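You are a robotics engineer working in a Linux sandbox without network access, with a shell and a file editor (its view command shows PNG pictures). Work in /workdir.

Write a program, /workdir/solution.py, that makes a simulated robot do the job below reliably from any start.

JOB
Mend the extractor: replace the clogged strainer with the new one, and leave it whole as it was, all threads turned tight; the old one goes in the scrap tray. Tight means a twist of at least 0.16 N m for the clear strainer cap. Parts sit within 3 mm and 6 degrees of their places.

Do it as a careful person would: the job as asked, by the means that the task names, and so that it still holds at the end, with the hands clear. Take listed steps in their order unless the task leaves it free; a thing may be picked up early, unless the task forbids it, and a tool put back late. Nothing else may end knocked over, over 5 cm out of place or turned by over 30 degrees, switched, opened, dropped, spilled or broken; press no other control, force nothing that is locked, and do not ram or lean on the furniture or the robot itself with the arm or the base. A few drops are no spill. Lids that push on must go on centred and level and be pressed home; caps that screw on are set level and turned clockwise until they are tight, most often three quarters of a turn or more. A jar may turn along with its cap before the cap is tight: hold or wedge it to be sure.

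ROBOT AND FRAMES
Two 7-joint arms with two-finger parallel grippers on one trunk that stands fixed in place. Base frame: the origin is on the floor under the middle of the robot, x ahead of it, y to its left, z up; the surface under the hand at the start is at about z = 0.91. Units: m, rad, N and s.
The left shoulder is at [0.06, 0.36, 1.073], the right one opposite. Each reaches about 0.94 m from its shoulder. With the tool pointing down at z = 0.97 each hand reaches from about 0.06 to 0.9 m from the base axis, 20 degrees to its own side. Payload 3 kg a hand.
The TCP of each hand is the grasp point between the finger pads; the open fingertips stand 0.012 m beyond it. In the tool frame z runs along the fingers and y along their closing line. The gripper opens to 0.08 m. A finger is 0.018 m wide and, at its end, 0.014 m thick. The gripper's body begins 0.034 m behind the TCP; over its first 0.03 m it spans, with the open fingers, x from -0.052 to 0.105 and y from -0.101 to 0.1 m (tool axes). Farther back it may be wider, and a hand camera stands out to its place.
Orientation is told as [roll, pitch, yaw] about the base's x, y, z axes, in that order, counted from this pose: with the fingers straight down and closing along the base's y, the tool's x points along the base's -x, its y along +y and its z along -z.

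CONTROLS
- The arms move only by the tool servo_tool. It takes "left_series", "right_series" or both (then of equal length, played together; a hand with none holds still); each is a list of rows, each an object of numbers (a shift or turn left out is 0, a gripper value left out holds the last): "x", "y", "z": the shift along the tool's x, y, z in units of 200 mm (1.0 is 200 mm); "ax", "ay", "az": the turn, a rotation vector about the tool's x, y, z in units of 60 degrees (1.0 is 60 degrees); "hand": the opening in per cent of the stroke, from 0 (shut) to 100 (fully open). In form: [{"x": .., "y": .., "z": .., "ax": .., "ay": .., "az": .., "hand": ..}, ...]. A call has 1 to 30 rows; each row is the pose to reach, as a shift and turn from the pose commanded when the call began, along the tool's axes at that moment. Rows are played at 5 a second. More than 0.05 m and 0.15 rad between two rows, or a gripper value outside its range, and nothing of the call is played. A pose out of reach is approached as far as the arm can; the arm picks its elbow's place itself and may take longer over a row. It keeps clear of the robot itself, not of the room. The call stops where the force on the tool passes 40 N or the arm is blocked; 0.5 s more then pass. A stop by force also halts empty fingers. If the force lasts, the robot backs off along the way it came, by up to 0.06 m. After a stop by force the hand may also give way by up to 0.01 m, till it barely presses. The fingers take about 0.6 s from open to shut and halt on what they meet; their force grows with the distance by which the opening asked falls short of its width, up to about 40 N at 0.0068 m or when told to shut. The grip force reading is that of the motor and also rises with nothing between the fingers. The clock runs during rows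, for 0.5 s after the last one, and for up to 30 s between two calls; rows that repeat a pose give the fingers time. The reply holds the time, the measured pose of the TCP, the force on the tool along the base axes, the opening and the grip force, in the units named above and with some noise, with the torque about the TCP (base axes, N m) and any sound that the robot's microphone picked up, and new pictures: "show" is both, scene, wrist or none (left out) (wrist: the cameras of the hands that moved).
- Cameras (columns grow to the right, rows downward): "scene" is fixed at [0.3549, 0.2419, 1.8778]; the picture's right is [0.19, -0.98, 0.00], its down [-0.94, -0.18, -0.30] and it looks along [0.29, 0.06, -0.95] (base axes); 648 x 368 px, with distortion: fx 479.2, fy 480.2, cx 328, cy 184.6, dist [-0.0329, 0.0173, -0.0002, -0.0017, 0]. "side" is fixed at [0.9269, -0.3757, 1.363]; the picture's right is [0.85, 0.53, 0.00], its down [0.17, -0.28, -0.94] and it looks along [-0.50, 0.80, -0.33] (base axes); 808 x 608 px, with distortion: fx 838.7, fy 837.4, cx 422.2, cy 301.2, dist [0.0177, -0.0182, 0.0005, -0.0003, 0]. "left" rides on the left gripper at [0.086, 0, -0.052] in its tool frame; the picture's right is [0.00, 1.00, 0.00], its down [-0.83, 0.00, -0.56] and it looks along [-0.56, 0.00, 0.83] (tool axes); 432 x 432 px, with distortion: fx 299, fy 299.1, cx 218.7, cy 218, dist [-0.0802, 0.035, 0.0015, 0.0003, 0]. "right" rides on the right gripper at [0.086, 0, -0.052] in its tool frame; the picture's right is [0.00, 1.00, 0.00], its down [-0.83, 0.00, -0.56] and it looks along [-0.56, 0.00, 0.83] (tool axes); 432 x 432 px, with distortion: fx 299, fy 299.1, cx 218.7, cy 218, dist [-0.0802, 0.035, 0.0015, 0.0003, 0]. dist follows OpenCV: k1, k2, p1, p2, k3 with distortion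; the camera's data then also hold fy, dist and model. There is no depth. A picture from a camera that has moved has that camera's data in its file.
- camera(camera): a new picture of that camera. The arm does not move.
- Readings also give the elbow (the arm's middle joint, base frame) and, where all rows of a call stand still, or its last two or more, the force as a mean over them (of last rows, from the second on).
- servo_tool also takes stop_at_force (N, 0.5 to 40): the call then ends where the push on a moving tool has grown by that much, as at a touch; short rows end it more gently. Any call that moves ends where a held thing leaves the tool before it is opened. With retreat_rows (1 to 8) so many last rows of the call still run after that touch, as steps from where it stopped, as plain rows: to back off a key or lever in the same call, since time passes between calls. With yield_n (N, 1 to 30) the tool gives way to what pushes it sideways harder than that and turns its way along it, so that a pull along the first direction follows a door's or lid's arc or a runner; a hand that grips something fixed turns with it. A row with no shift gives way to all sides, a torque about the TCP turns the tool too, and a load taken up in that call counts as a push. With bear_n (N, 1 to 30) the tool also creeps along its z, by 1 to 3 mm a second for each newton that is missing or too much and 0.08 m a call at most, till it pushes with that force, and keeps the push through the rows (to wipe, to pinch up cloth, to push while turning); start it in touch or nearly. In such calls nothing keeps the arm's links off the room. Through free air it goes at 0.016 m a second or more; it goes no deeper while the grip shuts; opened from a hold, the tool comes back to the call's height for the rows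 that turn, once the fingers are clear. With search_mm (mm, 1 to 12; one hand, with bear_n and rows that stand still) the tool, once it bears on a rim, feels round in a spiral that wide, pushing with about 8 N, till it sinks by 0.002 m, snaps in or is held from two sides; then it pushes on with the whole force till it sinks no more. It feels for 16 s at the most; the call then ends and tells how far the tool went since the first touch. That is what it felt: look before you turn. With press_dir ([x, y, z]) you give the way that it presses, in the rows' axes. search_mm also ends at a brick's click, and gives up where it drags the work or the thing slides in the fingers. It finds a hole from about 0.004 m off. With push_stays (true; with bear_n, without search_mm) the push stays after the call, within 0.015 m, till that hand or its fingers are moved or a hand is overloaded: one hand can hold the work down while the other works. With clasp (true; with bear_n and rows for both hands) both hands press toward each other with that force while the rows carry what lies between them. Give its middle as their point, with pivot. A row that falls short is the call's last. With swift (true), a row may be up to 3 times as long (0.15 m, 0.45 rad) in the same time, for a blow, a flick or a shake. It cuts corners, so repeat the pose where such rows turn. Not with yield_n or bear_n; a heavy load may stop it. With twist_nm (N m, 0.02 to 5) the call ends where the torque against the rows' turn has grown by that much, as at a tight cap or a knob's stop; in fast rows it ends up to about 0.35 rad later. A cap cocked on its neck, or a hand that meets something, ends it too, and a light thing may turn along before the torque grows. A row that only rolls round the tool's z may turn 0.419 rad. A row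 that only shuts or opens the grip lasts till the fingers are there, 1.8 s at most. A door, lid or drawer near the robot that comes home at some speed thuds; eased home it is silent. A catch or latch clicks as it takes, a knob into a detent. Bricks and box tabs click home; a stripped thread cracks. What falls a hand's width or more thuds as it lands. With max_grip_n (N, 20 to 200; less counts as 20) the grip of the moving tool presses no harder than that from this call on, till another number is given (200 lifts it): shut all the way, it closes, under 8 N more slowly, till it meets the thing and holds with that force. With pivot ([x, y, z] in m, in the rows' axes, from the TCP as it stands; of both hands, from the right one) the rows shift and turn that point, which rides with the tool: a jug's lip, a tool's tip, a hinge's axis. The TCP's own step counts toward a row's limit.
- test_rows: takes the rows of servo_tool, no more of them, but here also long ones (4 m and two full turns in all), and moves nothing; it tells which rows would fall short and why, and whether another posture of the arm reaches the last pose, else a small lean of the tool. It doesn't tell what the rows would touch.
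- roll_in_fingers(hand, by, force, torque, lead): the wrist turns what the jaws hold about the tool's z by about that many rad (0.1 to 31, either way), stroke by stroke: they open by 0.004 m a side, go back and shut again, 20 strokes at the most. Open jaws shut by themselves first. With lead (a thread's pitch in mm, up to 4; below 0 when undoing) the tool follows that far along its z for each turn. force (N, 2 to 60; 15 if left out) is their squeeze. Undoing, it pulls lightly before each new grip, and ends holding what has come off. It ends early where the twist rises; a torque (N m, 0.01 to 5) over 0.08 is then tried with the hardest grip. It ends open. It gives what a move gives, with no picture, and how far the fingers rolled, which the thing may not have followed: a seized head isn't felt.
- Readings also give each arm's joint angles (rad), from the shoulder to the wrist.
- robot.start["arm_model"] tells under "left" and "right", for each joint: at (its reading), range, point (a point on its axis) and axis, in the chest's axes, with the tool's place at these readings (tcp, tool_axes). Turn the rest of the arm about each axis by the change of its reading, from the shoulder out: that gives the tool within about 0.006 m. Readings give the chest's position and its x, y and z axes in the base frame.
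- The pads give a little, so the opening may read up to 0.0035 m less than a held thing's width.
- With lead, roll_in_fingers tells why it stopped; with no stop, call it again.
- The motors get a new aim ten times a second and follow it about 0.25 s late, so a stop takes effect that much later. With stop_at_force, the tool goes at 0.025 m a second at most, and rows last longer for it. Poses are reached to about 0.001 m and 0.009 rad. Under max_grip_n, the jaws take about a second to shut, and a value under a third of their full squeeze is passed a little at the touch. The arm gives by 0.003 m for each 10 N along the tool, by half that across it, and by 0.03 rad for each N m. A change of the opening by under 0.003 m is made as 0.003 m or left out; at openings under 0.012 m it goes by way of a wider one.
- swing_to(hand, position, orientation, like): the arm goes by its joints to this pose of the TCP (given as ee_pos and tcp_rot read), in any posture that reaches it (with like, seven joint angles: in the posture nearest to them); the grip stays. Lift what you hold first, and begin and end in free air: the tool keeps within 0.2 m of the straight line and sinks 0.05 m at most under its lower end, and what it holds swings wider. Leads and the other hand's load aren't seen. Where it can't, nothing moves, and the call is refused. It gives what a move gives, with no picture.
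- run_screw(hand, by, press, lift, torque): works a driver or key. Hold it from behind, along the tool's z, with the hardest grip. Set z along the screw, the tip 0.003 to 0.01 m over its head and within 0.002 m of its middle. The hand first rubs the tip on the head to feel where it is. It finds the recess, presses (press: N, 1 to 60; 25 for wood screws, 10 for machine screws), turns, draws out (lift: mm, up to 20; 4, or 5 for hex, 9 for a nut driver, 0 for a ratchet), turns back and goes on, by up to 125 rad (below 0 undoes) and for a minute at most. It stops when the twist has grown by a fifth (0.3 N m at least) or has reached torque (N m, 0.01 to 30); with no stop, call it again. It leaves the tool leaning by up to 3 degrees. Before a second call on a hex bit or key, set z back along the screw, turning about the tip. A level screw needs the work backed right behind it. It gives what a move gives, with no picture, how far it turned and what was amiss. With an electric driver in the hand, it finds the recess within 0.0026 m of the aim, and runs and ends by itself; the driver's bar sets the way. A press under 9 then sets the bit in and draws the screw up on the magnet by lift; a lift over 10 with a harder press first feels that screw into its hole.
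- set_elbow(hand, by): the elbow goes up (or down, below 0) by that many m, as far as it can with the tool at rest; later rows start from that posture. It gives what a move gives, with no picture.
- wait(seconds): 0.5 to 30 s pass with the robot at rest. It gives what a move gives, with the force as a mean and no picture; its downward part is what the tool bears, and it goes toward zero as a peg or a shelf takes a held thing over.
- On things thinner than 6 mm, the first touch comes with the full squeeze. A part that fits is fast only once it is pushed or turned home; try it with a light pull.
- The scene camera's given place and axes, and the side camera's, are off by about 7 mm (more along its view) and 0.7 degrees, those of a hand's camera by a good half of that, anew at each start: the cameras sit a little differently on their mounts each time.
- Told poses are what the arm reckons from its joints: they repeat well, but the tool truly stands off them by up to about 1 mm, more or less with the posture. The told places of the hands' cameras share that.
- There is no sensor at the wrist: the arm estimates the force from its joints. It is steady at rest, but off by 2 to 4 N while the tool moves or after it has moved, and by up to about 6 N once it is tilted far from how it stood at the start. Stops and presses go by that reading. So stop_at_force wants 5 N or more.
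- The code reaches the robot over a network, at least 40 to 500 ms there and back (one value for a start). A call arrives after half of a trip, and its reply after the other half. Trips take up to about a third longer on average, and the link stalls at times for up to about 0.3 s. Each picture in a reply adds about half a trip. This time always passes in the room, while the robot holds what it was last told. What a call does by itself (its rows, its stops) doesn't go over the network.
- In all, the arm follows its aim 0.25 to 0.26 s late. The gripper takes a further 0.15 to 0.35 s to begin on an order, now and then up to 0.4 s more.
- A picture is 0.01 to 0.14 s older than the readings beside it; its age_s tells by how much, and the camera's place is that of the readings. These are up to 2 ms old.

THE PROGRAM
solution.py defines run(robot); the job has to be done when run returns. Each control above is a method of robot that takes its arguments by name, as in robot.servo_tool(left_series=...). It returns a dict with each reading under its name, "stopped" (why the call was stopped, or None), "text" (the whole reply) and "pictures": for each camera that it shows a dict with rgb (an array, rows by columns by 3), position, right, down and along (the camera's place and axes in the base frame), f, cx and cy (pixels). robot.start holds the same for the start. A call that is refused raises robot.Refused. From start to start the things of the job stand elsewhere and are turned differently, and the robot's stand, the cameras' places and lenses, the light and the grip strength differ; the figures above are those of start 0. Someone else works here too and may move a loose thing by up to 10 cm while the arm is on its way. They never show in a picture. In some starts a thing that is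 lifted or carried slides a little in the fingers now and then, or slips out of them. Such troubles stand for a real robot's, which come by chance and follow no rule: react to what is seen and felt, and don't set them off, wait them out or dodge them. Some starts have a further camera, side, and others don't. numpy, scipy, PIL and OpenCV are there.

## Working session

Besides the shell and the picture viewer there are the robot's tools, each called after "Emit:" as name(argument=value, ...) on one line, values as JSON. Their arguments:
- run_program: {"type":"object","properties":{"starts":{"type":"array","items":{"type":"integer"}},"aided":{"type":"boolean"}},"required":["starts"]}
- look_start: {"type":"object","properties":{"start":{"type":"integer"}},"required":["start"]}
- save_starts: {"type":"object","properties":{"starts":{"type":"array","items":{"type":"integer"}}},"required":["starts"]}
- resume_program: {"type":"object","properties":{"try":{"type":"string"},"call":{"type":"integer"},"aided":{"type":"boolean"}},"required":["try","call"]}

Start 0 reads:
clock: 0.0
left_ee_pos: [0.3502, 0.479, 1.2016]
left_tcp_rot: [-0.002, 0.0, 0.0]
left_contact_force: [0.0, 0.0, 0.0]
left_ft_torque: [0.0, 0.0, 0.0]
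left_gripper_width: 0.08
left_grasp_force: 0.0
left_joint angles: [-0.232, -0.785, -0.11, 2.426, -0.077, 1.499, -0.304]
left_elbow: [-0.1029, 0.331, 1.3539]
right_ee_pos: [0.4849, 0.0148, 1.2258]
right_tcp_rot: [0.0, 0.0, 0.0]
right_contact_force: [0.0, 0.0, 0.0]
right_ft_torque: [0.0, 0.0, 0.0]
right_gripper_width: 0.08
right_grasp_force: 0.0
right_joint angles: [0.637, 0.019, 0.087, 1.648, -0.002, 1.475, 0.724]
right_elbow: [0.1271, -0.3021, 1.3869]
chest position: [0.0001, -0.0, 1.073]
chest axes: [[1.0, -0.0002, 0.0], [0.0002, 1.0, 0.0], [0.0, 0.0, 1.0]]
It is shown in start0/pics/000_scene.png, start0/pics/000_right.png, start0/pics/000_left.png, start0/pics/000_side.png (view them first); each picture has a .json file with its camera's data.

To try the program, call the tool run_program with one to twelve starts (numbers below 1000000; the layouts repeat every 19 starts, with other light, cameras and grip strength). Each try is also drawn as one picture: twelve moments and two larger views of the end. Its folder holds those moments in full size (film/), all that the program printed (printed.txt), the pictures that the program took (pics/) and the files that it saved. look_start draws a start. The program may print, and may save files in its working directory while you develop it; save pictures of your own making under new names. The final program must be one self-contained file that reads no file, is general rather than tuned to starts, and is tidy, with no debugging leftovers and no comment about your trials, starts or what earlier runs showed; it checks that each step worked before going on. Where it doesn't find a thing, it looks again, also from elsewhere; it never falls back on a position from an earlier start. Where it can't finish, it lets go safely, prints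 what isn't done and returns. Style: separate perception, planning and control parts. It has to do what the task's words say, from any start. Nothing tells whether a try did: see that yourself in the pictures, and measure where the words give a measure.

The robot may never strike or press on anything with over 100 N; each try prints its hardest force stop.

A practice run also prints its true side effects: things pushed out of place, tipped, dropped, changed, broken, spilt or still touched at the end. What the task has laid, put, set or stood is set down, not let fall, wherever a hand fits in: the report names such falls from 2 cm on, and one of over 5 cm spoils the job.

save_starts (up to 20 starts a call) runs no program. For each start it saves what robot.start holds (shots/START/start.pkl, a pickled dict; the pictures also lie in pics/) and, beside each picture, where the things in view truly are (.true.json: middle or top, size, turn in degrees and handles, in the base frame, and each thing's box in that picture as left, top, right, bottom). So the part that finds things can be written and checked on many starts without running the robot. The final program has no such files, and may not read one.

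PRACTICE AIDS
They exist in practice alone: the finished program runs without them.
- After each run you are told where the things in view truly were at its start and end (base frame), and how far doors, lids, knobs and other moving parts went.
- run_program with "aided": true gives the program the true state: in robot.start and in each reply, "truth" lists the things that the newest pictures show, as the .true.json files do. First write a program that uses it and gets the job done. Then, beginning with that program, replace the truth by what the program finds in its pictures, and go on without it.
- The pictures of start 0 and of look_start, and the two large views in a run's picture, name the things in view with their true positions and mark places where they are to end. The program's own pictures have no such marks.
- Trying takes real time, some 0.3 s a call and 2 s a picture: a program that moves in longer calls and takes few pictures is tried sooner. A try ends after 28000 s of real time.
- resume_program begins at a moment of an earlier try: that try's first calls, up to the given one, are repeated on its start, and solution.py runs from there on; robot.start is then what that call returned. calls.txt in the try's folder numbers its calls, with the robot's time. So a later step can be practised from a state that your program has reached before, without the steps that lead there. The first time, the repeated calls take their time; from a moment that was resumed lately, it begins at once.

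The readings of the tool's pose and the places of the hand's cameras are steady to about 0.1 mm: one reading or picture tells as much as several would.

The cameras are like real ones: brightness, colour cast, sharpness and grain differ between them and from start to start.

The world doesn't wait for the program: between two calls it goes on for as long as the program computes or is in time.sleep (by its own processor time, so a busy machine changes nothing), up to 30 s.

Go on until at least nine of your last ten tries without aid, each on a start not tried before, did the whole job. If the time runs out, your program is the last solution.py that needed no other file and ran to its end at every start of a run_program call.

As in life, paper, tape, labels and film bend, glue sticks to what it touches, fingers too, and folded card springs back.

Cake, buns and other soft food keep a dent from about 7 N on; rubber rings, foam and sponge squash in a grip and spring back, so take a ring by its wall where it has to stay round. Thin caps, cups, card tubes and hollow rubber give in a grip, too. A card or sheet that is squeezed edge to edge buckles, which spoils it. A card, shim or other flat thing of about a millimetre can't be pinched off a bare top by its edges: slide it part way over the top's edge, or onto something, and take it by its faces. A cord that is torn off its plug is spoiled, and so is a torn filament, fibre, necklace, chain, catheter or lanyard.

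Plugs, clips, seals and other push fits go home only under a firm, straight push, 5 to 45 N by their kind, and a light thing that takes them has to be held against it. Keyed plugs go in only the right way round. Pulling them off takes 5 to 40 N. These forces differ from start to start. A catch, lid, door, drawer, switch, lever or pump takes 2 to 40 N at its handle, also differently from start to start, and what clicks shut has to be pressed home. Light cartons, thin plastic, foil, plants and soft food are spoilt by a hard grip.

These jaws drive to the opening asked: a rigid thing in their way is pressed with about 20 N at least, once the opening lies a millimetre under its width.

```bash
cd /workdir; ls -laR . | head -50; cat start0/pics/*.json; nproc; free -g; python3 -V; pip list 2>/dev/null
```

```text
.:
total 16
drwxr-xr-x  4 agent agent 4096 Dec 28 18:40 .
drwxr-xr-x 22 root  root  4096 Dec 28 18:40 ..
drwxr-xr-x  2 agent agent 4096 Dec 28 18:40 pics
drwxr-xr-x  3 agent agent 4096 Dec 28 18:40 start0

./pics:
total 8
drwxr-xr-x 2 agent agent 4096 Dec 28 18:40 .
drwxr-xr-x 4 agent agent 4096 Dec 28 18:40 ..

./start0:
total 12
drwxr-xr-x 3 agent agent 4096 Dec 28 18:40 .
drwxr-xr-x 4 agent agent 4096 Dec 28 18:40 ..
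drwxr-xr-x 2 agent agent 4096 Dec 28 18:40 pics

./start0/pics:
total 1292
drwxr-xr-x 2 agent agent   4096 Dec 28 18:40 .
drwxr-xr-x 3 agent agent   4096 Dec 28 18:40 ..
-rw-r--r-- 1 agent agent    274 Jan  1  1970 000_left.json
-rw-r--r-- 1 agent agent 204411 Jan  1  1970 000_left.png
-rw-r--r-- 1 agent agent    270 Jan  1  1970 000_right.json
-rw-r--r-- 1 agent agent 268522 Jan  1  1970 000_right.png
-rw-r--r-- 1 agent agent    277 Jan  1  1970 000_scene.json
-rw-r--r-- 1 agent agent 283705 Jan  1  1970 000_scene.png
-rw-r--r-- 1 agent agent    276 Jan  1  1970 000_side.json
-rw-r--r-- 1 agent agent 536466 Jan  1  1970 000_side.png
{"position": [0.2643, 0.4798, 1.2535], "right": [-0.0003, 1.0, -0.0007], "down": [0.8279, 0.0006, 0.5609], "along": [0.5609, -0.0004, -0.8279], "f": 299.0, "cx": 218.7, "cy": 218.0, "fy": 299.1, "dist": [-0.0802, 0.035, 0.0015, 0.0003, 0], "model": "radial", "age_s": 0.026}{"position": [0.3985, 0.0139, 1.2774], "right": [-0.0004, 1.0, 0.0006], "down": [0.8278, -0.0, 0.5611], "along": [0.5611, 0.0008, -0.8278], "f": 299.0, "cx": 218.7, "cy": 218.0, "fy": 299.1, "dist": [-0.0802, 0.035, 0.0015, 0.0003, 0], "model": "radial", "age_s": 0.029}{"position": [0.3549, 0.2419, 1.8778], "right": [0.1893, -0.9819, 0.0], "down": [-0.9372, -0.1807, -0.2982], "along": [0.2928, 0.0565, -0.9545], "f": 479.2, "cx": 328.0, "cy": 184.6, "fy": 480.2, "dist": [-0.0329, 0.0173, -0.0002, -0.0017, 0], "model": "radial", "age_s": 0.04}{"position": [0.9269, -0.3757, 1.363], "right": [0.8505, 0.5259, 0.0], "down": [0.1744, -0.2821, -0.9434], "along": [-0.4961, 0.8024, -0.3317], "f": 838.7, "cx": 422.2, "cy": 301.2, "fy": 837.4, "dist": [0.0177, -0.0182, 0.0005, -0.0003, 0], "model": "radial", "age_s": 0.017}2
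               total        used        free      shared  buff/cache   available
Mem:               3           0           3           0           0           3
Swap:              0           0           0
Python 3.13.15
```

View /workdir/start0/pics/000_scene.png

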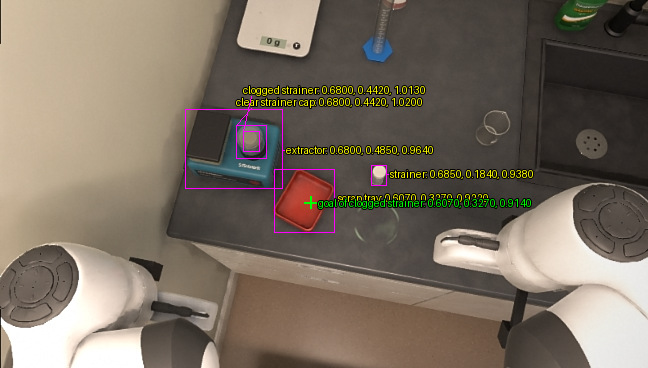

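View /workdir/start0/pics/000_side.png

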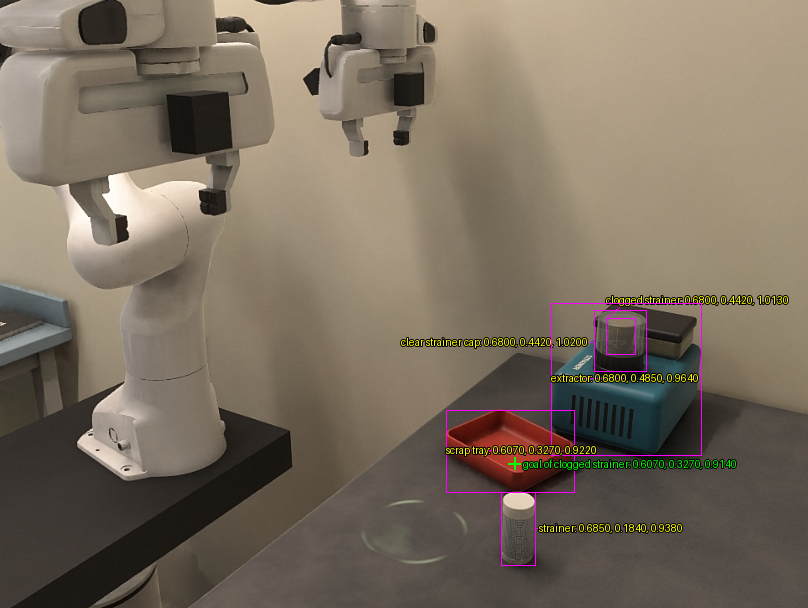

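View /workdir/start0/pics/000_right.png

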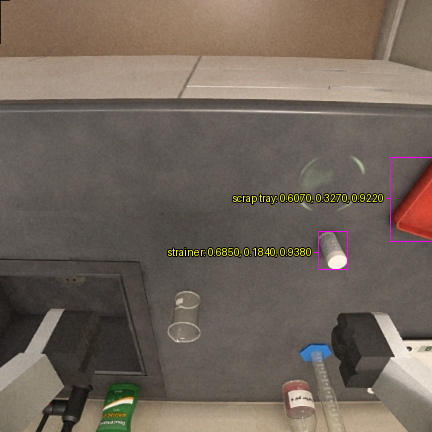

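View /workdir/start0/pics/000_left.png

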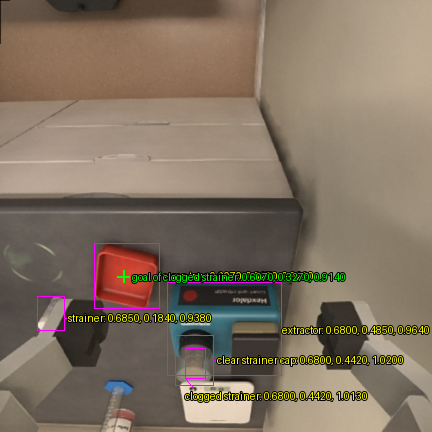

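Emit:
save_starts(starts=[0,1,2,3,4,5,6,7,8,9,10,11,12,13,14,15,16,17,18,19])

```text
shots/0: start.pkl, pics/000_scene.true.json, pics/000_right.true.json, pics/000_left.true.json, pics/000_side.true.json
shots/1: start.pkl, pics/000_scene.true.json, pics/000_right.true.json, pics/000_left.true.json, pics/000_side.true.json
shots/2: start.pkl, pics/000_scene.true.json, pics/000_right.true.json, pics/000_left.true.json, pics/000_side.true.json
shots/3: start.pkl, pics/000_scene.true.json, pics/000_right.true.json, pics/000_left.true.json, pics/000_side.true.json
shots/4: start.pkl, pics/000_scene.true.json, pics/000_right.true.json, pics/000_left.true.json, pics/000_side.true.json
shots/5: start.pkl, pics/000_scene.true.json, pics/000_right.true.json, pics/000_left.true.json, pics/000_side.true.json
shots/6: start.pkl, pics/000_scene.true.json, pics/000_right.true.json, pics/000_left.true.json, pics/000_side.true.json
shots/7: start.pkl, pics/000_scene.true.json, pics/000_right.true.json, pics/000_left.true.json, pics/000_side.true.json
shots/8: start.pkl, pics/000_scene.true.json, pics/000_right.true.json, pics/000_left.true.json, pics/000_side.true.json
shots/9: start.pkl, pics/000_scene.true.json, pics/000_right.true.json, pics/000_left.true.json, pics/000_side.true.json
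shots/10: start.pkl, pics/000_scene.true.json, pics/000_right.true.json, pics/000_left.true.json, pics/000_side.true.json
shots/11: start.pkl, pics/000_scene.true.json, pics/000_right.true.json, pics/000_left.true.json, pics/000_side.true.json
shots/12: start.pkl, pics/000_scene.true.json, pics/000_right.true.json, pics/000_left.true.json, pics/000_side.true.json
shots/13: start.pkl, pics/000_scene.true.json, pics/000_right.true.json, pics/000_left.true.json, pics/000_side.true.json
shots/14: start.pkl, pics/000_scene.true.json, pics/000_right.true.json, pics/000_left.true.json, pics/000_side.true.json
shots/15: start.pkl, pics/000_scene.true.json, pics/000_right.true.json, pics/000_left.true.json, pics/000_side.true.json
shots/16: start.pkl, pics/000_scene.true.json, pics/000_right.true.json, pics/000_left.true.json, pics/000_side.true.json
shots/17: start.pkl, pics/000_scene.true.json, pics/000_right.true.json, pics/000_left.true.json, pics/000_side.true.json
shots/18: start.pkl, pics/000_scene.true.json, pics/000_right.true.json, pics/000_left.true.json, pics/000_side.true.json
shots/19: start.pkl, pics/000_scene.true.json, pics/000_right.true.json, pics/000_left.true.json, pics/000_side.true.json
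```

```bash
cd /workdir; ls shots/0 shots/0/pics; cat shots/0/pics/000_scene.true.json; echo; python3 -c "
import pickle,numpy as np
np.set_printoptions(precision=4,suppress=True)
s=pickle.load(open('shots/0/start.pkl','rb'))
for k,v in s.items():
    if k=='pictures':
        for c,p in v.items(): print(c,{a:(b if a!='rgb' else b.shape) for a,b in p.items()})
    else: print(k,':',v)
"; python3 -c "
import cv2,scipy,numpy,PIL;print(cv2.__version__,scipy.__version__,numpy.__version__)
import importlib
for m in ['matplotlib','torch','sklearn','skimage','numba']:
    try: importlib.import_module(m);print(m,'ok')
    except Exception as e: print(m,'no')
"; which gcc g++ cc
```

```text
shots/0:
pics
start.pkl

shots/0/pics:
000_left.json
000_left.png
000_left.true.json
000_right.json
000_right.png
000_right.true.json
000_scene.json
000_scene.png
000_scene.true.json
000_side.json
000_side.png
000_side.true.json
{"time_s": 0.0, "things": [{"name": "strainer", "centre": [0.685, 0.184, 0.938], "size": [0.027, 0.027, 0.056], "yaw": 168.0, "tilt": 0, "foot_top_z": [0.91, 0.966], "box": [371, 165, 386, 185]}, {"name": "clear strainer cap", "centre": [0.68, 0.442, 1.02], "size": [0.05, 0.05, 0.05], "yaw": -90.0, "tilt": 0, "foot_top_z": [0.995, 1.045], "box": [236, 125, 266, 158]}, {"name": "clogged strainer", "centre": [0.68, 0.442, 1.013], "size": [0.027, 0.027, 0.056], "yaw": -90.0, "tilt": 0, "foot_top_z": [0.985, 1.041], "box": [243, 131, 259, 151]}, {"name": "scrap", "top": [0.607, 0.327, 0.914], "size": [0.104, 0.084], "yaw": 162.0}, {"name": "extractor", "centre": [0.68, 0.485, 0.964], "size": [0.17, 0.12, 0.108], "yaw": -90.0, "tilt": 0, "foot_top_z": [0.91, 1.018], "box": [185, 109, 282, 188]}, {"name": "scrap tray", "centre": [0.607, 0.327, 0.922], "size": [0.11, 0.09,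 0.025], "yaw": 162.0, "tilt": 0, "foot_top_z": [0.91, 0.935], "box": [274, 169, 334, 232]}]}
stopped : None
text : clock: 0.0
left_ee_pos: [0.3502, 0.479, 1.2016]
left_tcp_rot: [-0.002, 0.0, 0.0]
left_contact_force: [0.0, 0.0, 0.0]
left_ft_torque: [0.0, 0.0, 0.0]
left_gripper_width: 0.08
left_grasp_force: 0.0
left_joint angles: [-0.232, -0.785, -0.11, 2.426, -0.077, 1.499, -0.304]
left_elbow: [-0.1029, 0.331, 1.3539]
right_ee_pos: [0.4849, 0.0148, 1.2258]
right_tcp_rot: [0.0, 0.0, 0.0]
right_contact_force: [0.0, 0.0, 0.0]
right_ft_torque: [0.0, 0.0, 0.0]
right_gripper_width: 0.08
right_grasp_force: 0.0
right_joint angles: [0.637, 0.019, 0.087, 1.648, -0.002, 1.475, 0.724]
right_elbow: [0.1271, -0.3021, 1.3869]
chest position: [0.0001, -0.0, 1.073]
chest axes: [[1.0, -0.0002, 0.0], [0.0002, 1.0, 0.0], [0.0, 0.0, 1.0]]
clock : 0.0
left_ee_pos : [0.3502, 0.479, 1.2016]
left_tcp_rot : [-0.002, 0.0, 0.0]
left_contact_force : [0.0, 0.0, 0.0]
left_ft_torque : [0.0, 0.0, 0.0]
left_gripper_width : 0.08
left_grasp_force : 0.0
left_joint angles : [-0.232, -0.785, -0.11, 2.426, -0.077, 1.499, -0.304]
left_elbow : [-0.1029, 0.331, 1.3539]
right_ee_pos : [0.4849, 0.0148, 1.2258]
right_tcp_rot : [0.0, 0.0, 0.0]
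right_contact_force : [0.0, 0.0, 0.0]
right_ft_torque : [0.0, 0.0, 0.0]
right_gripper_width : 0.08
right_grasp_force : 0.0
right_joint angles : [0.637, 0.019, 0.087, 1.648, -0.002, 1.475, 0.724]
right_elbow : [0.1271, -0.3021, 1.3869]
chest position : [0.0001, -0.0, 1.073]
chest axes : [[1.0, -0.0002, 0.0], [0.0002, 1.0, 0.0], [0.0, 0.0, 1.0]]
scene {'position': array([0.3549, 0.2419, 1.8778]), 'right': array([ 0.1893, -0.9819,  0.    ]), 'down': array([-0.9372, -0.1807, -0.2982]), 'along': array([ 0.2928,  0.0565, -0.9545]), 'f': 479.2, 'cx': 328.0, 'cy': 184.6, 'fy': 480.2, 'dist': array([-0.0329,  0.0173, -0.0002, -0.0017,  0.    ]), 'model': 'radial', 'age_s': 0.04, 'rgb': (368, 648, 3)}
right {'position': array([0.3985, 0.0139, 1.2774]), 'right': array([-0.0004,  1.    ,  0.0006]), 'down': array([ 0.8278, -0.    ,  0.5611]), 'along': array([ 0.5611,  0.0008, -0.8278]), 'f': 299.0, 'cx': 218.7, 'cy': 218.0, 'fy': 299.1, 'dist': array([-0.0802,  0.035 ,  0.0015,  0.0003,  0.    ]), 'model': 'radial', 'age_s': 0.029, 'rgb': (432, 432, 3)}
left {'position': array([0.2643, 0.4798, 1.2535]), 'right': array([-0.0003,  1.    , -0.0007]), 'down': array([0.8279, 0.0006, 0.5609]), 'along': array([ 0.5609, -0.0004, -0.8279]), 'f': 299.0, 'cx': 218.7, 'cy': 218.0, 'fy': 299.1, 'dist': array([-0.0802,  0.035 ,  0.0015,  0.0003,  0.    ]), 'model': 'radial', 'age_s': 0.026, 'rgb': (432, 432, 3)}
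side {'position': array([ 0.9269, -0.3757,  1.363 ]), 'right': array([0.8505, 0.5259, 0.    ]), 'down': array([ 0.1744, -0.2821, -0.9434]), 'along': array([-0.4961,  0.8024, -0.3317]), 'f': 838.7, 'cx': 422.2, 'cy': 301.2, 'fy': 837.4, 'dist': array([ 0.0177, -0.0182,  0.0005, -0.0003,  0.    ]), 'model': 'radial', 'age_s': 0.017, 'rgb': (608, 808, 3)}
arm_model : {'left': {'at': [-0.23178, -0.78557, -0.10926, 2.42601, -0.07662, 1.49941, -0.30369], 'range': [[-2.86234, 2.86234], [-1.72788, 1.72788], [-2.86234, 2.86234], [0.10472, 3.03687], [-2.86234, 2.86234], [-0.57596, 3.12414], [-3.64774, 2.07694]], 'point': [[0.06, 0.36, 0.0], [0.06, 0.36, 0.0], [-0.1575, 0.3087, 0.2234], [-0.1032, 0.3307, 0.2814], [0.2661, 0.4531, 0.3357], [0.2661, 0.4531, 0.3357], [0.35, 0.4793, 0.2286]], 'axis': [[0.0, 0.0, -1.0], [-0.2297, 0.9733, 0.0], [0.6884, 0.1624, -0.707], [-0.3033, 0.9498, -0.0771], [-0.9518, -0.2981, 0.0722], [-0.2989, 0.9543, -0.0007], [0.0006, 0.0009, 1.0]], 'slides': [False, False, False, False, False, False, False], 'tcp': [0.3499, 0.4792, 0.1286], 'tool_axes': [[-1.0, 0.0002, 0.0006], [0.0002, 1.0, -0.0009], [-0.0006, -0.0009, -1.0]]}, 'right': {'at': [0.63705, 0.0192, 0.08709, 1.64724, -0.0014, 1.47498, 0.72414], 'range': [[-2.86234, 2.86234], [-1.72788, 1.72788], [-2.86234, 2.86234], [0.10472, 3.03687], [-2.86234, 2.86234], [-0.57596, 3.12414], [-3.64774, 2.07694]], 'point': [[0.06, -0.36, 0.0], [0.06, -0.36, 0.0], [0.0649, -0.3564, 0.3159], [0.1267, -0.3017, 0.3144], [0.4189, -0.0433, 0.3599], [0.4189, -0.0433, 0.3599], [0.4848, 0.015, 0.2529]], 'axis': [[0.0, 0.0, 1.0], [-0.5949, 0.8038, 0.0], [0.0154, 0.0114, 0.9998], [-0.6625, 0.7491, 0.0017], [0.7455, 0.6596, -0.0954], [-0.6626, 0.749, 0.0003], [-0.0001, 0.0003, -1.0]], 'slides': [False, False, False, False, False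, False, False], 'tcp': [0.4848, 0.015, 0.1529], 'tool_axes': [[-1.0, -0.0001, 0.0001], [-0.0001, 1.0, 0.0003], [-0.0001, 0.0003, -1.0]]}}
4.12.0 1.16.1 2.3.5
matplotlib no
torch no
sklearn no
skimage no
numba nowhich: no gcc in (/usr/local/sbin:/usr/local/bin:/usr/sbin:/usr/bin:/sbin:/bin)
which: no g++ in (/usr/local/sbin:/usr/local/bin:/usr/sbin:/usr/bin:/sbin:/bin)
which: no cc in (/usr/local/sbin:/usr/local/bin:/usr/sbin:/usr/bin:/sbin:/bin)
```

```bash
cd /workdir; mkdir -p v; cat > summ.py <<'E'
import pickle,json,glob,numpy as np,cv2,os
for i in range(20):
    s=pickle.load(open(f'shots/{i}/start.pkl','rb'))
    T={}
    for f in glob.glob(f'shots/{i}/pics/*.true.json'):
        for t in json.load(open(f))['things']: T[t['name']]=t
    print(i,list(s['pictures']),'L',s['left_ee_pos'],s['left_tcp_rot'],'R',s['right_ee_pos'],s['right_tcp_rot'],'cam',s['pictures']['scene']['position'],s['pictures']['scene']['rgb'].shape,s['pictures']['scene']['f'],s['pictures']['left']['rgb'].shape,s['pictures']['left']['f'])
    for n,t in sorted(T.items()):
        print('    ',n,t.get('centre',t.get('top')),t['size'],t['yaw'],t.get('foot_top_z'))
E
python3 summ.py
```

```text
0 ['scene', 'right', 'left', 'side'] L [0.3502, 0.479, 1.2016] [-0.002, 0.0, 0.0] R [0.4849, 0.0148, 1.2258] [0.0, 0.0, 0.0] cam [0.3549 0.2419 1.8778] (368, 648, 3) 479.2 (432, 432, 3) 299.0
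     clear strainer cap [0.68, 0.442, 1.02] [0.05, 0.05, 0.05] -90.0 [0.995, 1.045]
     clogged strainer [0.68, 0.442, 1.013] [0.027, 0.027, 0.056] -90.0 [0.985, 1.041]
     extractor [0.68, 0.485, 0.964] [0.17, 0.12, 0.108] -90.0 [0.91, 1.018]
     scrap [0.607, 0.327, 0.914] [0.104, 0.084] 162.0 None
     scrap tray [0.607, 0.327, 0.922] [0.11, 0.09, 0.025] 162.0 [0.91, 0.935]
     strainer [0.685, 0.184, 0.938] [0.027, 0.027, 0.056] 168.0 [0.91, 0.966]
1 ['scene', 'right', 'left', 'side'] L [0.2995, 0.417, 1.1936] [-0.001, 0.0, 0.002] R [0.4055, 0.0635, 1.2686] [0.0, 0.0, -0.002] cam [0.3523 0.3269 1.8558] (368, 648, 3) 479.2 (432, 432, 3) 299.0
     clear strainer cap [0.68, 0.392, 1.02] [0.05, 0.05, 0.05] -90.0 [0.995, 1.045]
     clogged strainer [0.68, 0.392, 1.013] [0.027, 0.027, 0.056] -90.0 [0.985, 1.041]
     extractor [0.68, 0.435, 0.964] [0.17, 0.12, 0.108] -90.0 [0.91, 1.018]
     scrap [0.587, 0.177, 0.914] [0.104, 0.084] 14.0 None
     scrap tray [0.587, 0.177, 0.922] [0.11, 0.09, 0.025] 14.0 [0.91, 0.935]
     strainer [0.549, 0.448, 0.938] [0.027, 0.027, 0.056] 142.0 [0.91, 0.966]
2 ['scene', 'right', 'left', 'side'] L [0.3677, 0.3929, 1.2847] [0.0, 0.0, 0.0] R [0.4848, 0.0169, 1.2167] [0.0, 0.0, 0.0] cam [0.7378 0.1593 1.8307] (368, 648, 3) 458.1 (432, 432, 3) 299.0
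     clear strainer cap [0.63, 0.392, 1.02] [0.05, 0.05, 0.05] -90.0 [0.995, 1.045]
     clogged strainer [0.63, 0.392, 1.013] [0.027, 0.027, 0.056] -90.0 [0.985, 1.041]
     dirty beaker [0.78, -0.09, 0.946] [0.054, 0.053, 0.071] -30.0 [0.91, 0.981]
     extractor [0.63, 0.435, 0.964] [0.17, 0.12, 0.108] -90.0 [0.91, 1.018]
     scrap [0.645, 0.255, 0.914] [0.104, 0.084] -90.0 None
     scrap tray [0.645, 0.255, 0.922] [0.11, 0.09, 0.025] -90.0 [0.91, 0.935]
     strainer [0.482, 0.391, 0.938] [0.027, 0.027, 0.056] -5.0 [0.91, 0.966]
3 ['scene', 'right', 'left', 'side'] L [0.3882, 0.4313, 1.2879] [0.0, 0.0, -0.002] R [0.484, 0.0334, 1.2959] [0.0, 0.0, 0.0] cam [0.6704 0.2054 1.896 ] (368, 648, 3) 479.2 (432, 432, 3) 299.0
     clear strainer cap [0.78, 0.392, 1.02] [0.05, 0.05, 0.05] -90.0 [0.995, 1.045]
     clogged strainer [0.78, 0.392, 1.013] [0.027, 0.027, 0.056] -90.0 [0.985, 1.041]
     scrap [0.772, 0.262, 0.914] [0.104, 0.084] 141.0 None
     strainer [0.701, 0.129, 0.938] [0.027, 0.027, 0.056] -168.0 [0.91, 0.966]
4 ['scene', 'right', 'left', 'side'] L [0.4571, 0.4602, 1.1881] [-0.002, 0.002, 0.0] R [0.4849, 0.0133, 1.2588] [0.004, 0.0, 0.0] cam [0.1641 0.1459 2.1594] (368, 648, 3) 479.2 (432, 432, 3) 299.0
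     clear strainer cap [0.73, 0.392, 1.02] [0.05, 0.05, 0.05] -90.0 [0.995, 1.045]
     clogged strainer [0.73, 0.392, 1.013] [0.027, 0.027, 0.056] -90.0 [0.985, 1.041]
     extractor [0.73, 0.435, 0.964] [0.17, 0.12, 0.108] -90.0 [0.91, 1.018]
     scrap [0.708, 0.274, 0.914] [0.104, 0.084] -88.0 None
     scrap tray [0.708, 0.274, 0.922] [0.11, 0.09, 0.025] -88.0 [0.91, 0.935]
     strainer [0.583, 0.279, 0.938] [0.027, 0.027, 0.056] 154.0 [0.91, 0.966]
5 ['scene', 'right', 'left', 'side'] L [0.3579, 0.4082, 1.248] [-0.002, 0.002, 0.0] R [0.5598, -0.0078, 1.2349] [0.0, 0.0, 0.0] cam [0.6617 0.1929 1.8879] (368, 648, 3) 436.7 (432, 432, 3) 299.0
     clear strainer cap [0.73, 0.392, 1.02] [0.05, 0.05, 0.05] -90.0 [0.995, 1.045]
     clogged strainer [0.73, 0.392, 1.013] [0.027, 0.027, 0.056] -90.0 [0.985, 1.041]
     dirty beaker [0.88, -0.09, 0.946] [0.054, 0.053, 0.071] -30.0 [0.91, 0.981]
     scrap [0.706, 0.223, 0.914] [0.104, 0.084] 16.0 None
     scrap tray [0.706, 0.223, 0.922] [0.11, 0.09, 0.025] 16.0 [0.91, 0.935]
     strainer [0.602, 0.133, 0.938] [0.027, 0.027, 0.056] -169.0 [0.91, 0.966]
6 ['scene', 'right', 'left', 'side'] L [0.4609, 0.4837, 1.2578] [0.0, 0.0, 0.0] R [0.4826, 0.053, 1.2947] [-0.002, 0.0, 0.002] cam [0.4927 0.1318 1.862 ] (368, 648, 3) 402.9 (432, 432, 3) 299.0
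     clear strainer cap [0.68, 0.442, 1.02] [0.05, 0.05, 0.05] -90.0 [0.995, 1.045]
     clogged strainer [0.68, 0.442, 1.013] [0.027, 0.027, 0.056] -90.0 [0.985, 1.041]
     extractor [0.68, 0.485, 0.964] [0.17, 0.12, 0.108] -90.0 [0.91, 1.018]
     scrap [0.67, 0.286, 0.914] [0.104, 0.084] -141.0 None
     scrap tray [0.67, 0.286, 0.922] [0.11, 0.09, 0.025] -141.0 [0.91, 0.935]
     strainer [0.568, 0.268, 0.938] [0.027, 0.027, 0.056] 11.0 [0.91, 0.966]
7 ['scene', 'right', 'left', 'side'] L [0.296, 0.3843, 1.2097] [0.0, 0.0, 0.0] R [0.4802, 0.0702, 1.2109] [0.0, 0.0, -0.002] cam [0.3734 0.2898 1.8459] (368, 648, 3) 473.4 (432, 432, 3) 299.0
     clear strainer cap [0.63, 0.392, 1.02] [0.05, 0.05, 0.05] -90.0 [0.995, 1.045]
     clogged strainer [0.63, 0.392, 1.013] [0.027, 0.027, 0.056] -90.0 [0.985, 1.041]
     dirty beaker [0.78, -0.09, 0.946] [0.054, 0.053, 0.071] -30.0 [0.91, 0.981]
     extractor [0.63, 0.435, 0.964] [0.17, 0.12, 0.108] -90.0 [0.91, 1.018]
     scrap [0.645, 0.255, 0.914] [0.104, 0.084] -90.0 None
     scrap tray [0.645, 0.255, 0.922] [0.11, 0.09, 0.025] -90.0 [0.91, 0.935]
     strainer [0.524, 0.306, 0.938] [0.027, 0.027, 0.056] -30.0 [0.91, 0.966]
8 ['scene', 'right', 'left', 'side'] L [0.3408, 0.4601, 1.2577] [-0.002, 0.0, 0.003] R [0.4828, 0.0409, 1.2465] [0.0, 0.002, 0.0] cam [0.4173 0.219  1.8699] (368, 648, 3) 474.4 (432, 432, 3) 299.0
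     clear strainer cap [0.73, 0.392, 1.02] [0.05, 0.05, 0.05] -90.0 [0.995, 1.045]
     clogged strainer [0.73, 0.392, 1.013] [0.027, 0.027, 0.056] -90.0 [0.985, 1.041]
     scrap [0.669, 0.19, 0.914] [0.104, 0.084] -44.0 None
     scrap tray [0.669, 0.19, 0.922] [0.11, 0.09, 0.025] -44.0 [0.91, 0.935]
     strainer [0.628, 0.35, 0.938] [0.027, 0.027, 0.056] -93.0 [0.91, 0.966]
9 ['scene', 'right', 'left', 'side'] L [0.3479, 0.4631, 1.2705] [0.0, 0.0, 0.0] R [0.4853, 0.0076, 1.1988] [0.0, 0.0, -0.002] cam [0.6728 0.2324 1.8849] (368, 648, 3) 463.3 (432, 432, 3) 299.0
     clear strainer cap [0.68, 0.442, 1.02] [0.05, 0.05, 0.05] -90.0 [0.995, 1.045]
     clogged strainer [0.68, 0.442, 1.013] [0.027, 0.027, 0.056] -90.0 [0.985, 1.041]
     dirty beaker [0.83, -0.04, 0.946] [0.054, 0.053, 0.071] -30.0 [0.91, 0.981]
     scrap [0.661, 0.31, 0.914] [0.104, 0.084] -105.0 None
     scrap tray [0.661, 0.31, 0.922] [0.11, 0.09, 0.025] -105.0 [0.91, 0.935]
     strainer [0.563, 0.304, 0.938] [0.027, 0.027, 0.056] -124.0 [0.91, 0.966]
10 ['scene', 'right', 'left', 'side'] L [0.3604, 0.446, 1.2322] [0.0, 0.0, 0.0] R [0.4836, 0.0319, 1.2876] [0.0, -0.002, 0.002] cam [0.3651 0.2529 1.8725] (368, 648, 3) 395.3 (432, 432, 3) 299.0
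     clear strainer cap [0.63, 0.442, 1.02] [0.05, 0.05, 0.05] -90.0 [0.995, 1.045]
     clogged strainer [0.63, 0.442, 1.013] [0.027, 0.027, 0.056] -90.0 [0.985, 1.041]
     extractor [0.63, 0.485, 0.964] [0.17, 0.12, 0.108] -90.0 [0.91, 1.018]
     scrap [0.645, 0.305, 0.914] [0.104, 0.084] -90.0 None
     scrap tray [0.645, 0.305, 0.922] [0.11, 0.09, 0.025] -90.0 [0.91, 0.935]
     strainer [0.515, 0.299, 0.938] [0.027, 0.027, 0.056] -125.0 [0.91, 0.966]
11 ['scene', 'right', 'left', 'side'] L [0.3551, 0.4083, 1.2124] [0.0, 0.0, 0.0] R [0.5515, 0.0339, 1.2126] [0.0, 0.0, 0.0] cam [0.5757 0.3275 1.8696] (368, 648, 3) 479.2 (432, 432, 3) 299.0
     clear strainer cap [0.73, 0.392, 1.02] [0.05, 0.05, 0.05] -90.0 [0.995, 1.045]
     clogged strainer [0.73, 0.392, 1.013] [0.027, 0.027, 0.056] -90.0 [0.985, 1.041]
     dirty beaker [0.88, -0.09, 0.946] [0.054, 0.053, 0.071] -30.0 [0.91, 0.981]
     scrap [0.73, 0.256, 0.914] [0.104, 0.084] 46.0 None
     scrap tray [0.73, 0.256, 0.922] [0.11, 0.09, 0.025] 46.0 [0.91, 0.935]
     strainer [0.622, 0.25, 0.938] [0.027, 0.027, 0.056] -68.0 [0.91, 0.966]
12 ['scene', 'right', 'left', 'side'] L [0.4247, 0.5036, 1.2894] [0.0, 0.0, 0.0] R [0.4024, 0.0809, 1.2953] [-0.002, 0.0, 0.002] cam [0.5845 0.2399 1.8238] (368, 648, 3) 479.2 (432, 432, 3) 299.0
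     clear strainer cap [0.43, 0.492, 1.02] [0.05, 0.05, 0.05] -90.0 [0.995, 1.045]
     clogged strainer [0.43, 0.492, 1.013] [0.027, 0.027, 0.056] -90.0 [0.985, 1.041]
     dirty beaker [0.58, 0.01, 0.946] [0.054, 0.053, 0.071] -30.0 [0.91, 0.981]
     extractor [0.43, 0.535, 0.964] [0.17, 0.12, 0.108] -90.0 [0.91, 1.018]
     scrap [0.311, 0.337, 0.914] [0.104, 0.084] -158.0 None
     scrap tray [0.311, 0.337, 0.922] [0.11, 0.09, 0.025] -158.0 [0.91, 0.935]
     strainer [0.309, 0.481, 0.938] [0.027, 0.027, 0.056] 180.0 [0.91, 0.966]
13 ['scene', 'right', 'left', 'side'] L [0.3416, 0.456, 1.2184] [0.0, 0.002, -0.002] R [0.4806, 0.0635, 1.2754] [-0.001, 0.0, 0.0] cam [0.6637 0.1433 1.853 ] (368, 648, 3) 472.4 (432, 432, 3) 299.0
     clear strainer cap [0.73, 0.392, 1.02] [0.05, 0.05, 0.05] -90.0 [0.995, 1.045]
     clogged strainer [0.73, 0.392, 1.013] [0.027, 0.027, 0.056] -90.0 [0.985, 1.041]
     scrap [0.745, 0.255, 0.914] [0.104, 0.084] -90.0 None
     strainer [0.606, 0.339, 0.938] [0.027, 0.027, 0.056] 9.0 [0.91, 0.966]
14 ['scene', 'right', 'left', 'side'] L [0.3393, 0.3897, 1.2098] [0.0, -0.003, -0.002] R [0.4766, 0.0896, 1.2255] [0.0, -0.002, 0.001] cam [0.8087 0.1381 1.816 ] (368, 648, 3) 441.1 (432, 432, 3) 299.0
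     clear strainer cap [0.73, 0.392, 1.02] [0.05, 0.05, 0.05] -90.0 [0.995, 1.045]
     clogged strainer [0.73, 0.392, 1.013] [0.027, 0.027, 0.056] -90.0 [0.985, 1.041]
     scrap [0.676, 0.235, 0.914] [0.104, 0.084] 107.0 None
     scrap tray [0.676, 0.235, 0.922] [0.11, 0.09, 0.025] 107.0 [0.91, 0.935]
     strainer [0.599, 0.389, 0.938] [0.027, 0.027, 0.056] 163.0 [0.91, 0.966]
15 ['scene', 'right', 'left', 'side'] L [0.3005, 0.3807, 1.2933] [0.0, -0.002, 0.0] R [0.4809, 0.0609, 1.2909] [0.0, 0.0, 0.0] cam [0.22   0.3381 1.8219] (368, 648, 3) 479.2 (432, 432, 3) 299.0
     clear strainer cap [0.63, 0.392, 1.02] [0.05, 0.05, 0.05] -90.0 [0.995, 1.045]
     clogged strainer [0.63, 0.392, 1.013] [0.027, 0.027, 0.056] -90.0 [0.985, 1.041]
     scrap [0.506, 0.198, 0.914] [0.104, 0.084] 84.0 None
     scrap tray [0.506, 0.198, 0.922] [0.11, 0.09, 0.025] 84.0 [0.91, 0.935]
     strainer [0.615, 0.214, 0.938] [0.027, 0.027, 0.056] 26.0 [0.91, 0.966]
16 ['scene', 'right', 'left', 'side'] L [0.3163, 0.3681, 1.2412] [0.0, 0.0, 0.0] R [0.4789, 0.0764, 1.2103] [-0.002, 0.002, 0.0] cam [0.4822 0.3043 1.8735] (368, 648, 3) 479.2 (432, 432, 3) 299.0
     clear strainer cap [0.73, 0.392, 1.02] [0.05, 0.05, 0.05] -90.0 [0.995, 1.045]
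     clogged strainer [0.73, 0.392, 1.013] [0.027, 0.027, 0.056] -90.0 [0.985, 1.041]
     scrap [0.716, 0.255, 0.914] [0.104, 0.084] 116.0 None
     scrap tray [0.716, 0.255, 0.922] [0.11, 0.09, 0.025] 116.0 [0.91, 0.935]
     strainer [0.611, 0.323, 0.938] [0.027, 0.027, 0.056] 108.0 [0.91, 0.966]
17 ['scene', 'right', 'left', 'side'] L [0.4037, 0.4438, 1.2505] [0.004, -0.002, -0.003] R [0.5212, 0.0601, 1.1906] [-0.002, -0.002, 0.0] cam [0.4636 0.3814 1.8478] (368, 648, 3) 479.2 (432, 432, 3) 299.0
     clear strainer cap [0.73, 0.392, 1.02] [0.05, 0.05, 0.05] -90.0 [0.995, 1.045]
     clogged strainer [0.73, 0.392, 1.013] [0.027, 0.027, 0.056] -90.0 [0.985, 1.041]
     extractor [0.73, 0.435, 0.964] [0.17, 0.12, 0.108] -90.0 [0.91, 1.018]
     scrap [0.601, 0.272, 0.914] [0.104, 0.084] -174.0 None
     scrap tray [0.601, 0.272, 0.922] [0.11, 0.09, 0.025] -174.0 [0.91, 0.935]
     strainer [0.612, 0.441, 0.938] [0.027, 0.027, 0.056] -13.0 [0.91, 0.966]
18 ['scene', 'right', 'left', 'side'] L [0.376, 0.3552, 1.2062] [0.0, 0.0, 0.0] R [0.4843, 0.0332, 1.2289] [0.0, 0.0, -0.002] cam [0.6617 0.1556 1.868 ] (368, 648, 3) 479.2 (432, 432, 3) 299.0
     clear strainer cap [0.73, 0.392, 1.02] [0.05, 0.05, 0.05] -90.0 [0.995, 1.045]
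     clogged strainer [0.73, 0.392, 1.013] [0.027, 0.027, 0.056] -90.0 [0.985, 1.041]
     extractor [0.73, 0.435, 0.964] [0.17, 0.12, 0.108] -90.0 [0.91, 1.018]
     scrap [0.699, 0.247, 0.914] [0.104, 0.084] -155.0 None
     scrap tray [0.699, 0.247, 0.922] [0.11, 0.09, 0.025] -155.0 [0.91, 0.935]
     strainer [0.693, 0.141, 0.938] [0.027, 0.027, 0.056] 97.0 [0.91, 0.966]
19 ['scene', 'right', 'left', 'side'] L [0.3245, 0.4379, 1.22] [0.0, 0.0, 0.0] R [0.5279, 0.0033, 1.2317] [0.0, 0.0, 0.0] cam [0.5941 0.227  1.9025] (368, 648, 3) 479.2 (432, 432, 3) 299.0
     clear strainer cap [0.68, 0.442, 1.02] [0.05, 0.05, 0.05] -90.0 [0.995, 1.045]
     clogged strainer [0.68, 0.442, 1.013] [0.027, 0.027, 0.056] -90.0 [0.985, 1.041]
     dirty beaker [0.83, -0.04, 0.946] [0.054, 0.053, 0.071] -30.0 [0.91, 0.981]
     extractor [0.68, 0.485, 0.964] [0.17, 0.12, 0.108] -90.0 [0.91, 1.018]
     scrap [0.607, 0.327, 0.914] [0.104, 0.084] 162.0 None
     scrap tray [0.607, 0.327, 0.922] [0.11, 0.09, 0.025] 162.0 [0.91, 0.935]
     strainer [0.685, 0.184, 0.938] [0.027, 0.027, 0.056] 168.0 [0.91, 0.966]
```

```bash
cd /workdir; cat > mont.py <<'E'
import cv2,numpy as np,pickle
for g in range(4):
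    ims=[]
    for i in range(g*6,min(20,g*6+6)):
        s=pickle.load(open(f'shots/{i}/start.pkl','rb'))
        im=s['pictures']['scene']['rgb'][:,:,::-1].copy()
        c=np.zeros((400,700,3),np.uint8); h,w=im.shape[:2]; c[:min(h,400),:min(w,700)]=im[:400,:700]
        cv2.putText(c,str(i),(10,30),0,1,(0,255,255),2); ims.append(c)
    while len(ims)<6: ims.append(ims[0]*0)
    cv2.imwrite(f'v/scene{g}.png',np.vstack([np.hstack(ims[k:k+2]) for k in (0,2,4)]))
E
python3 mont.py
```

```text
(no output)
```

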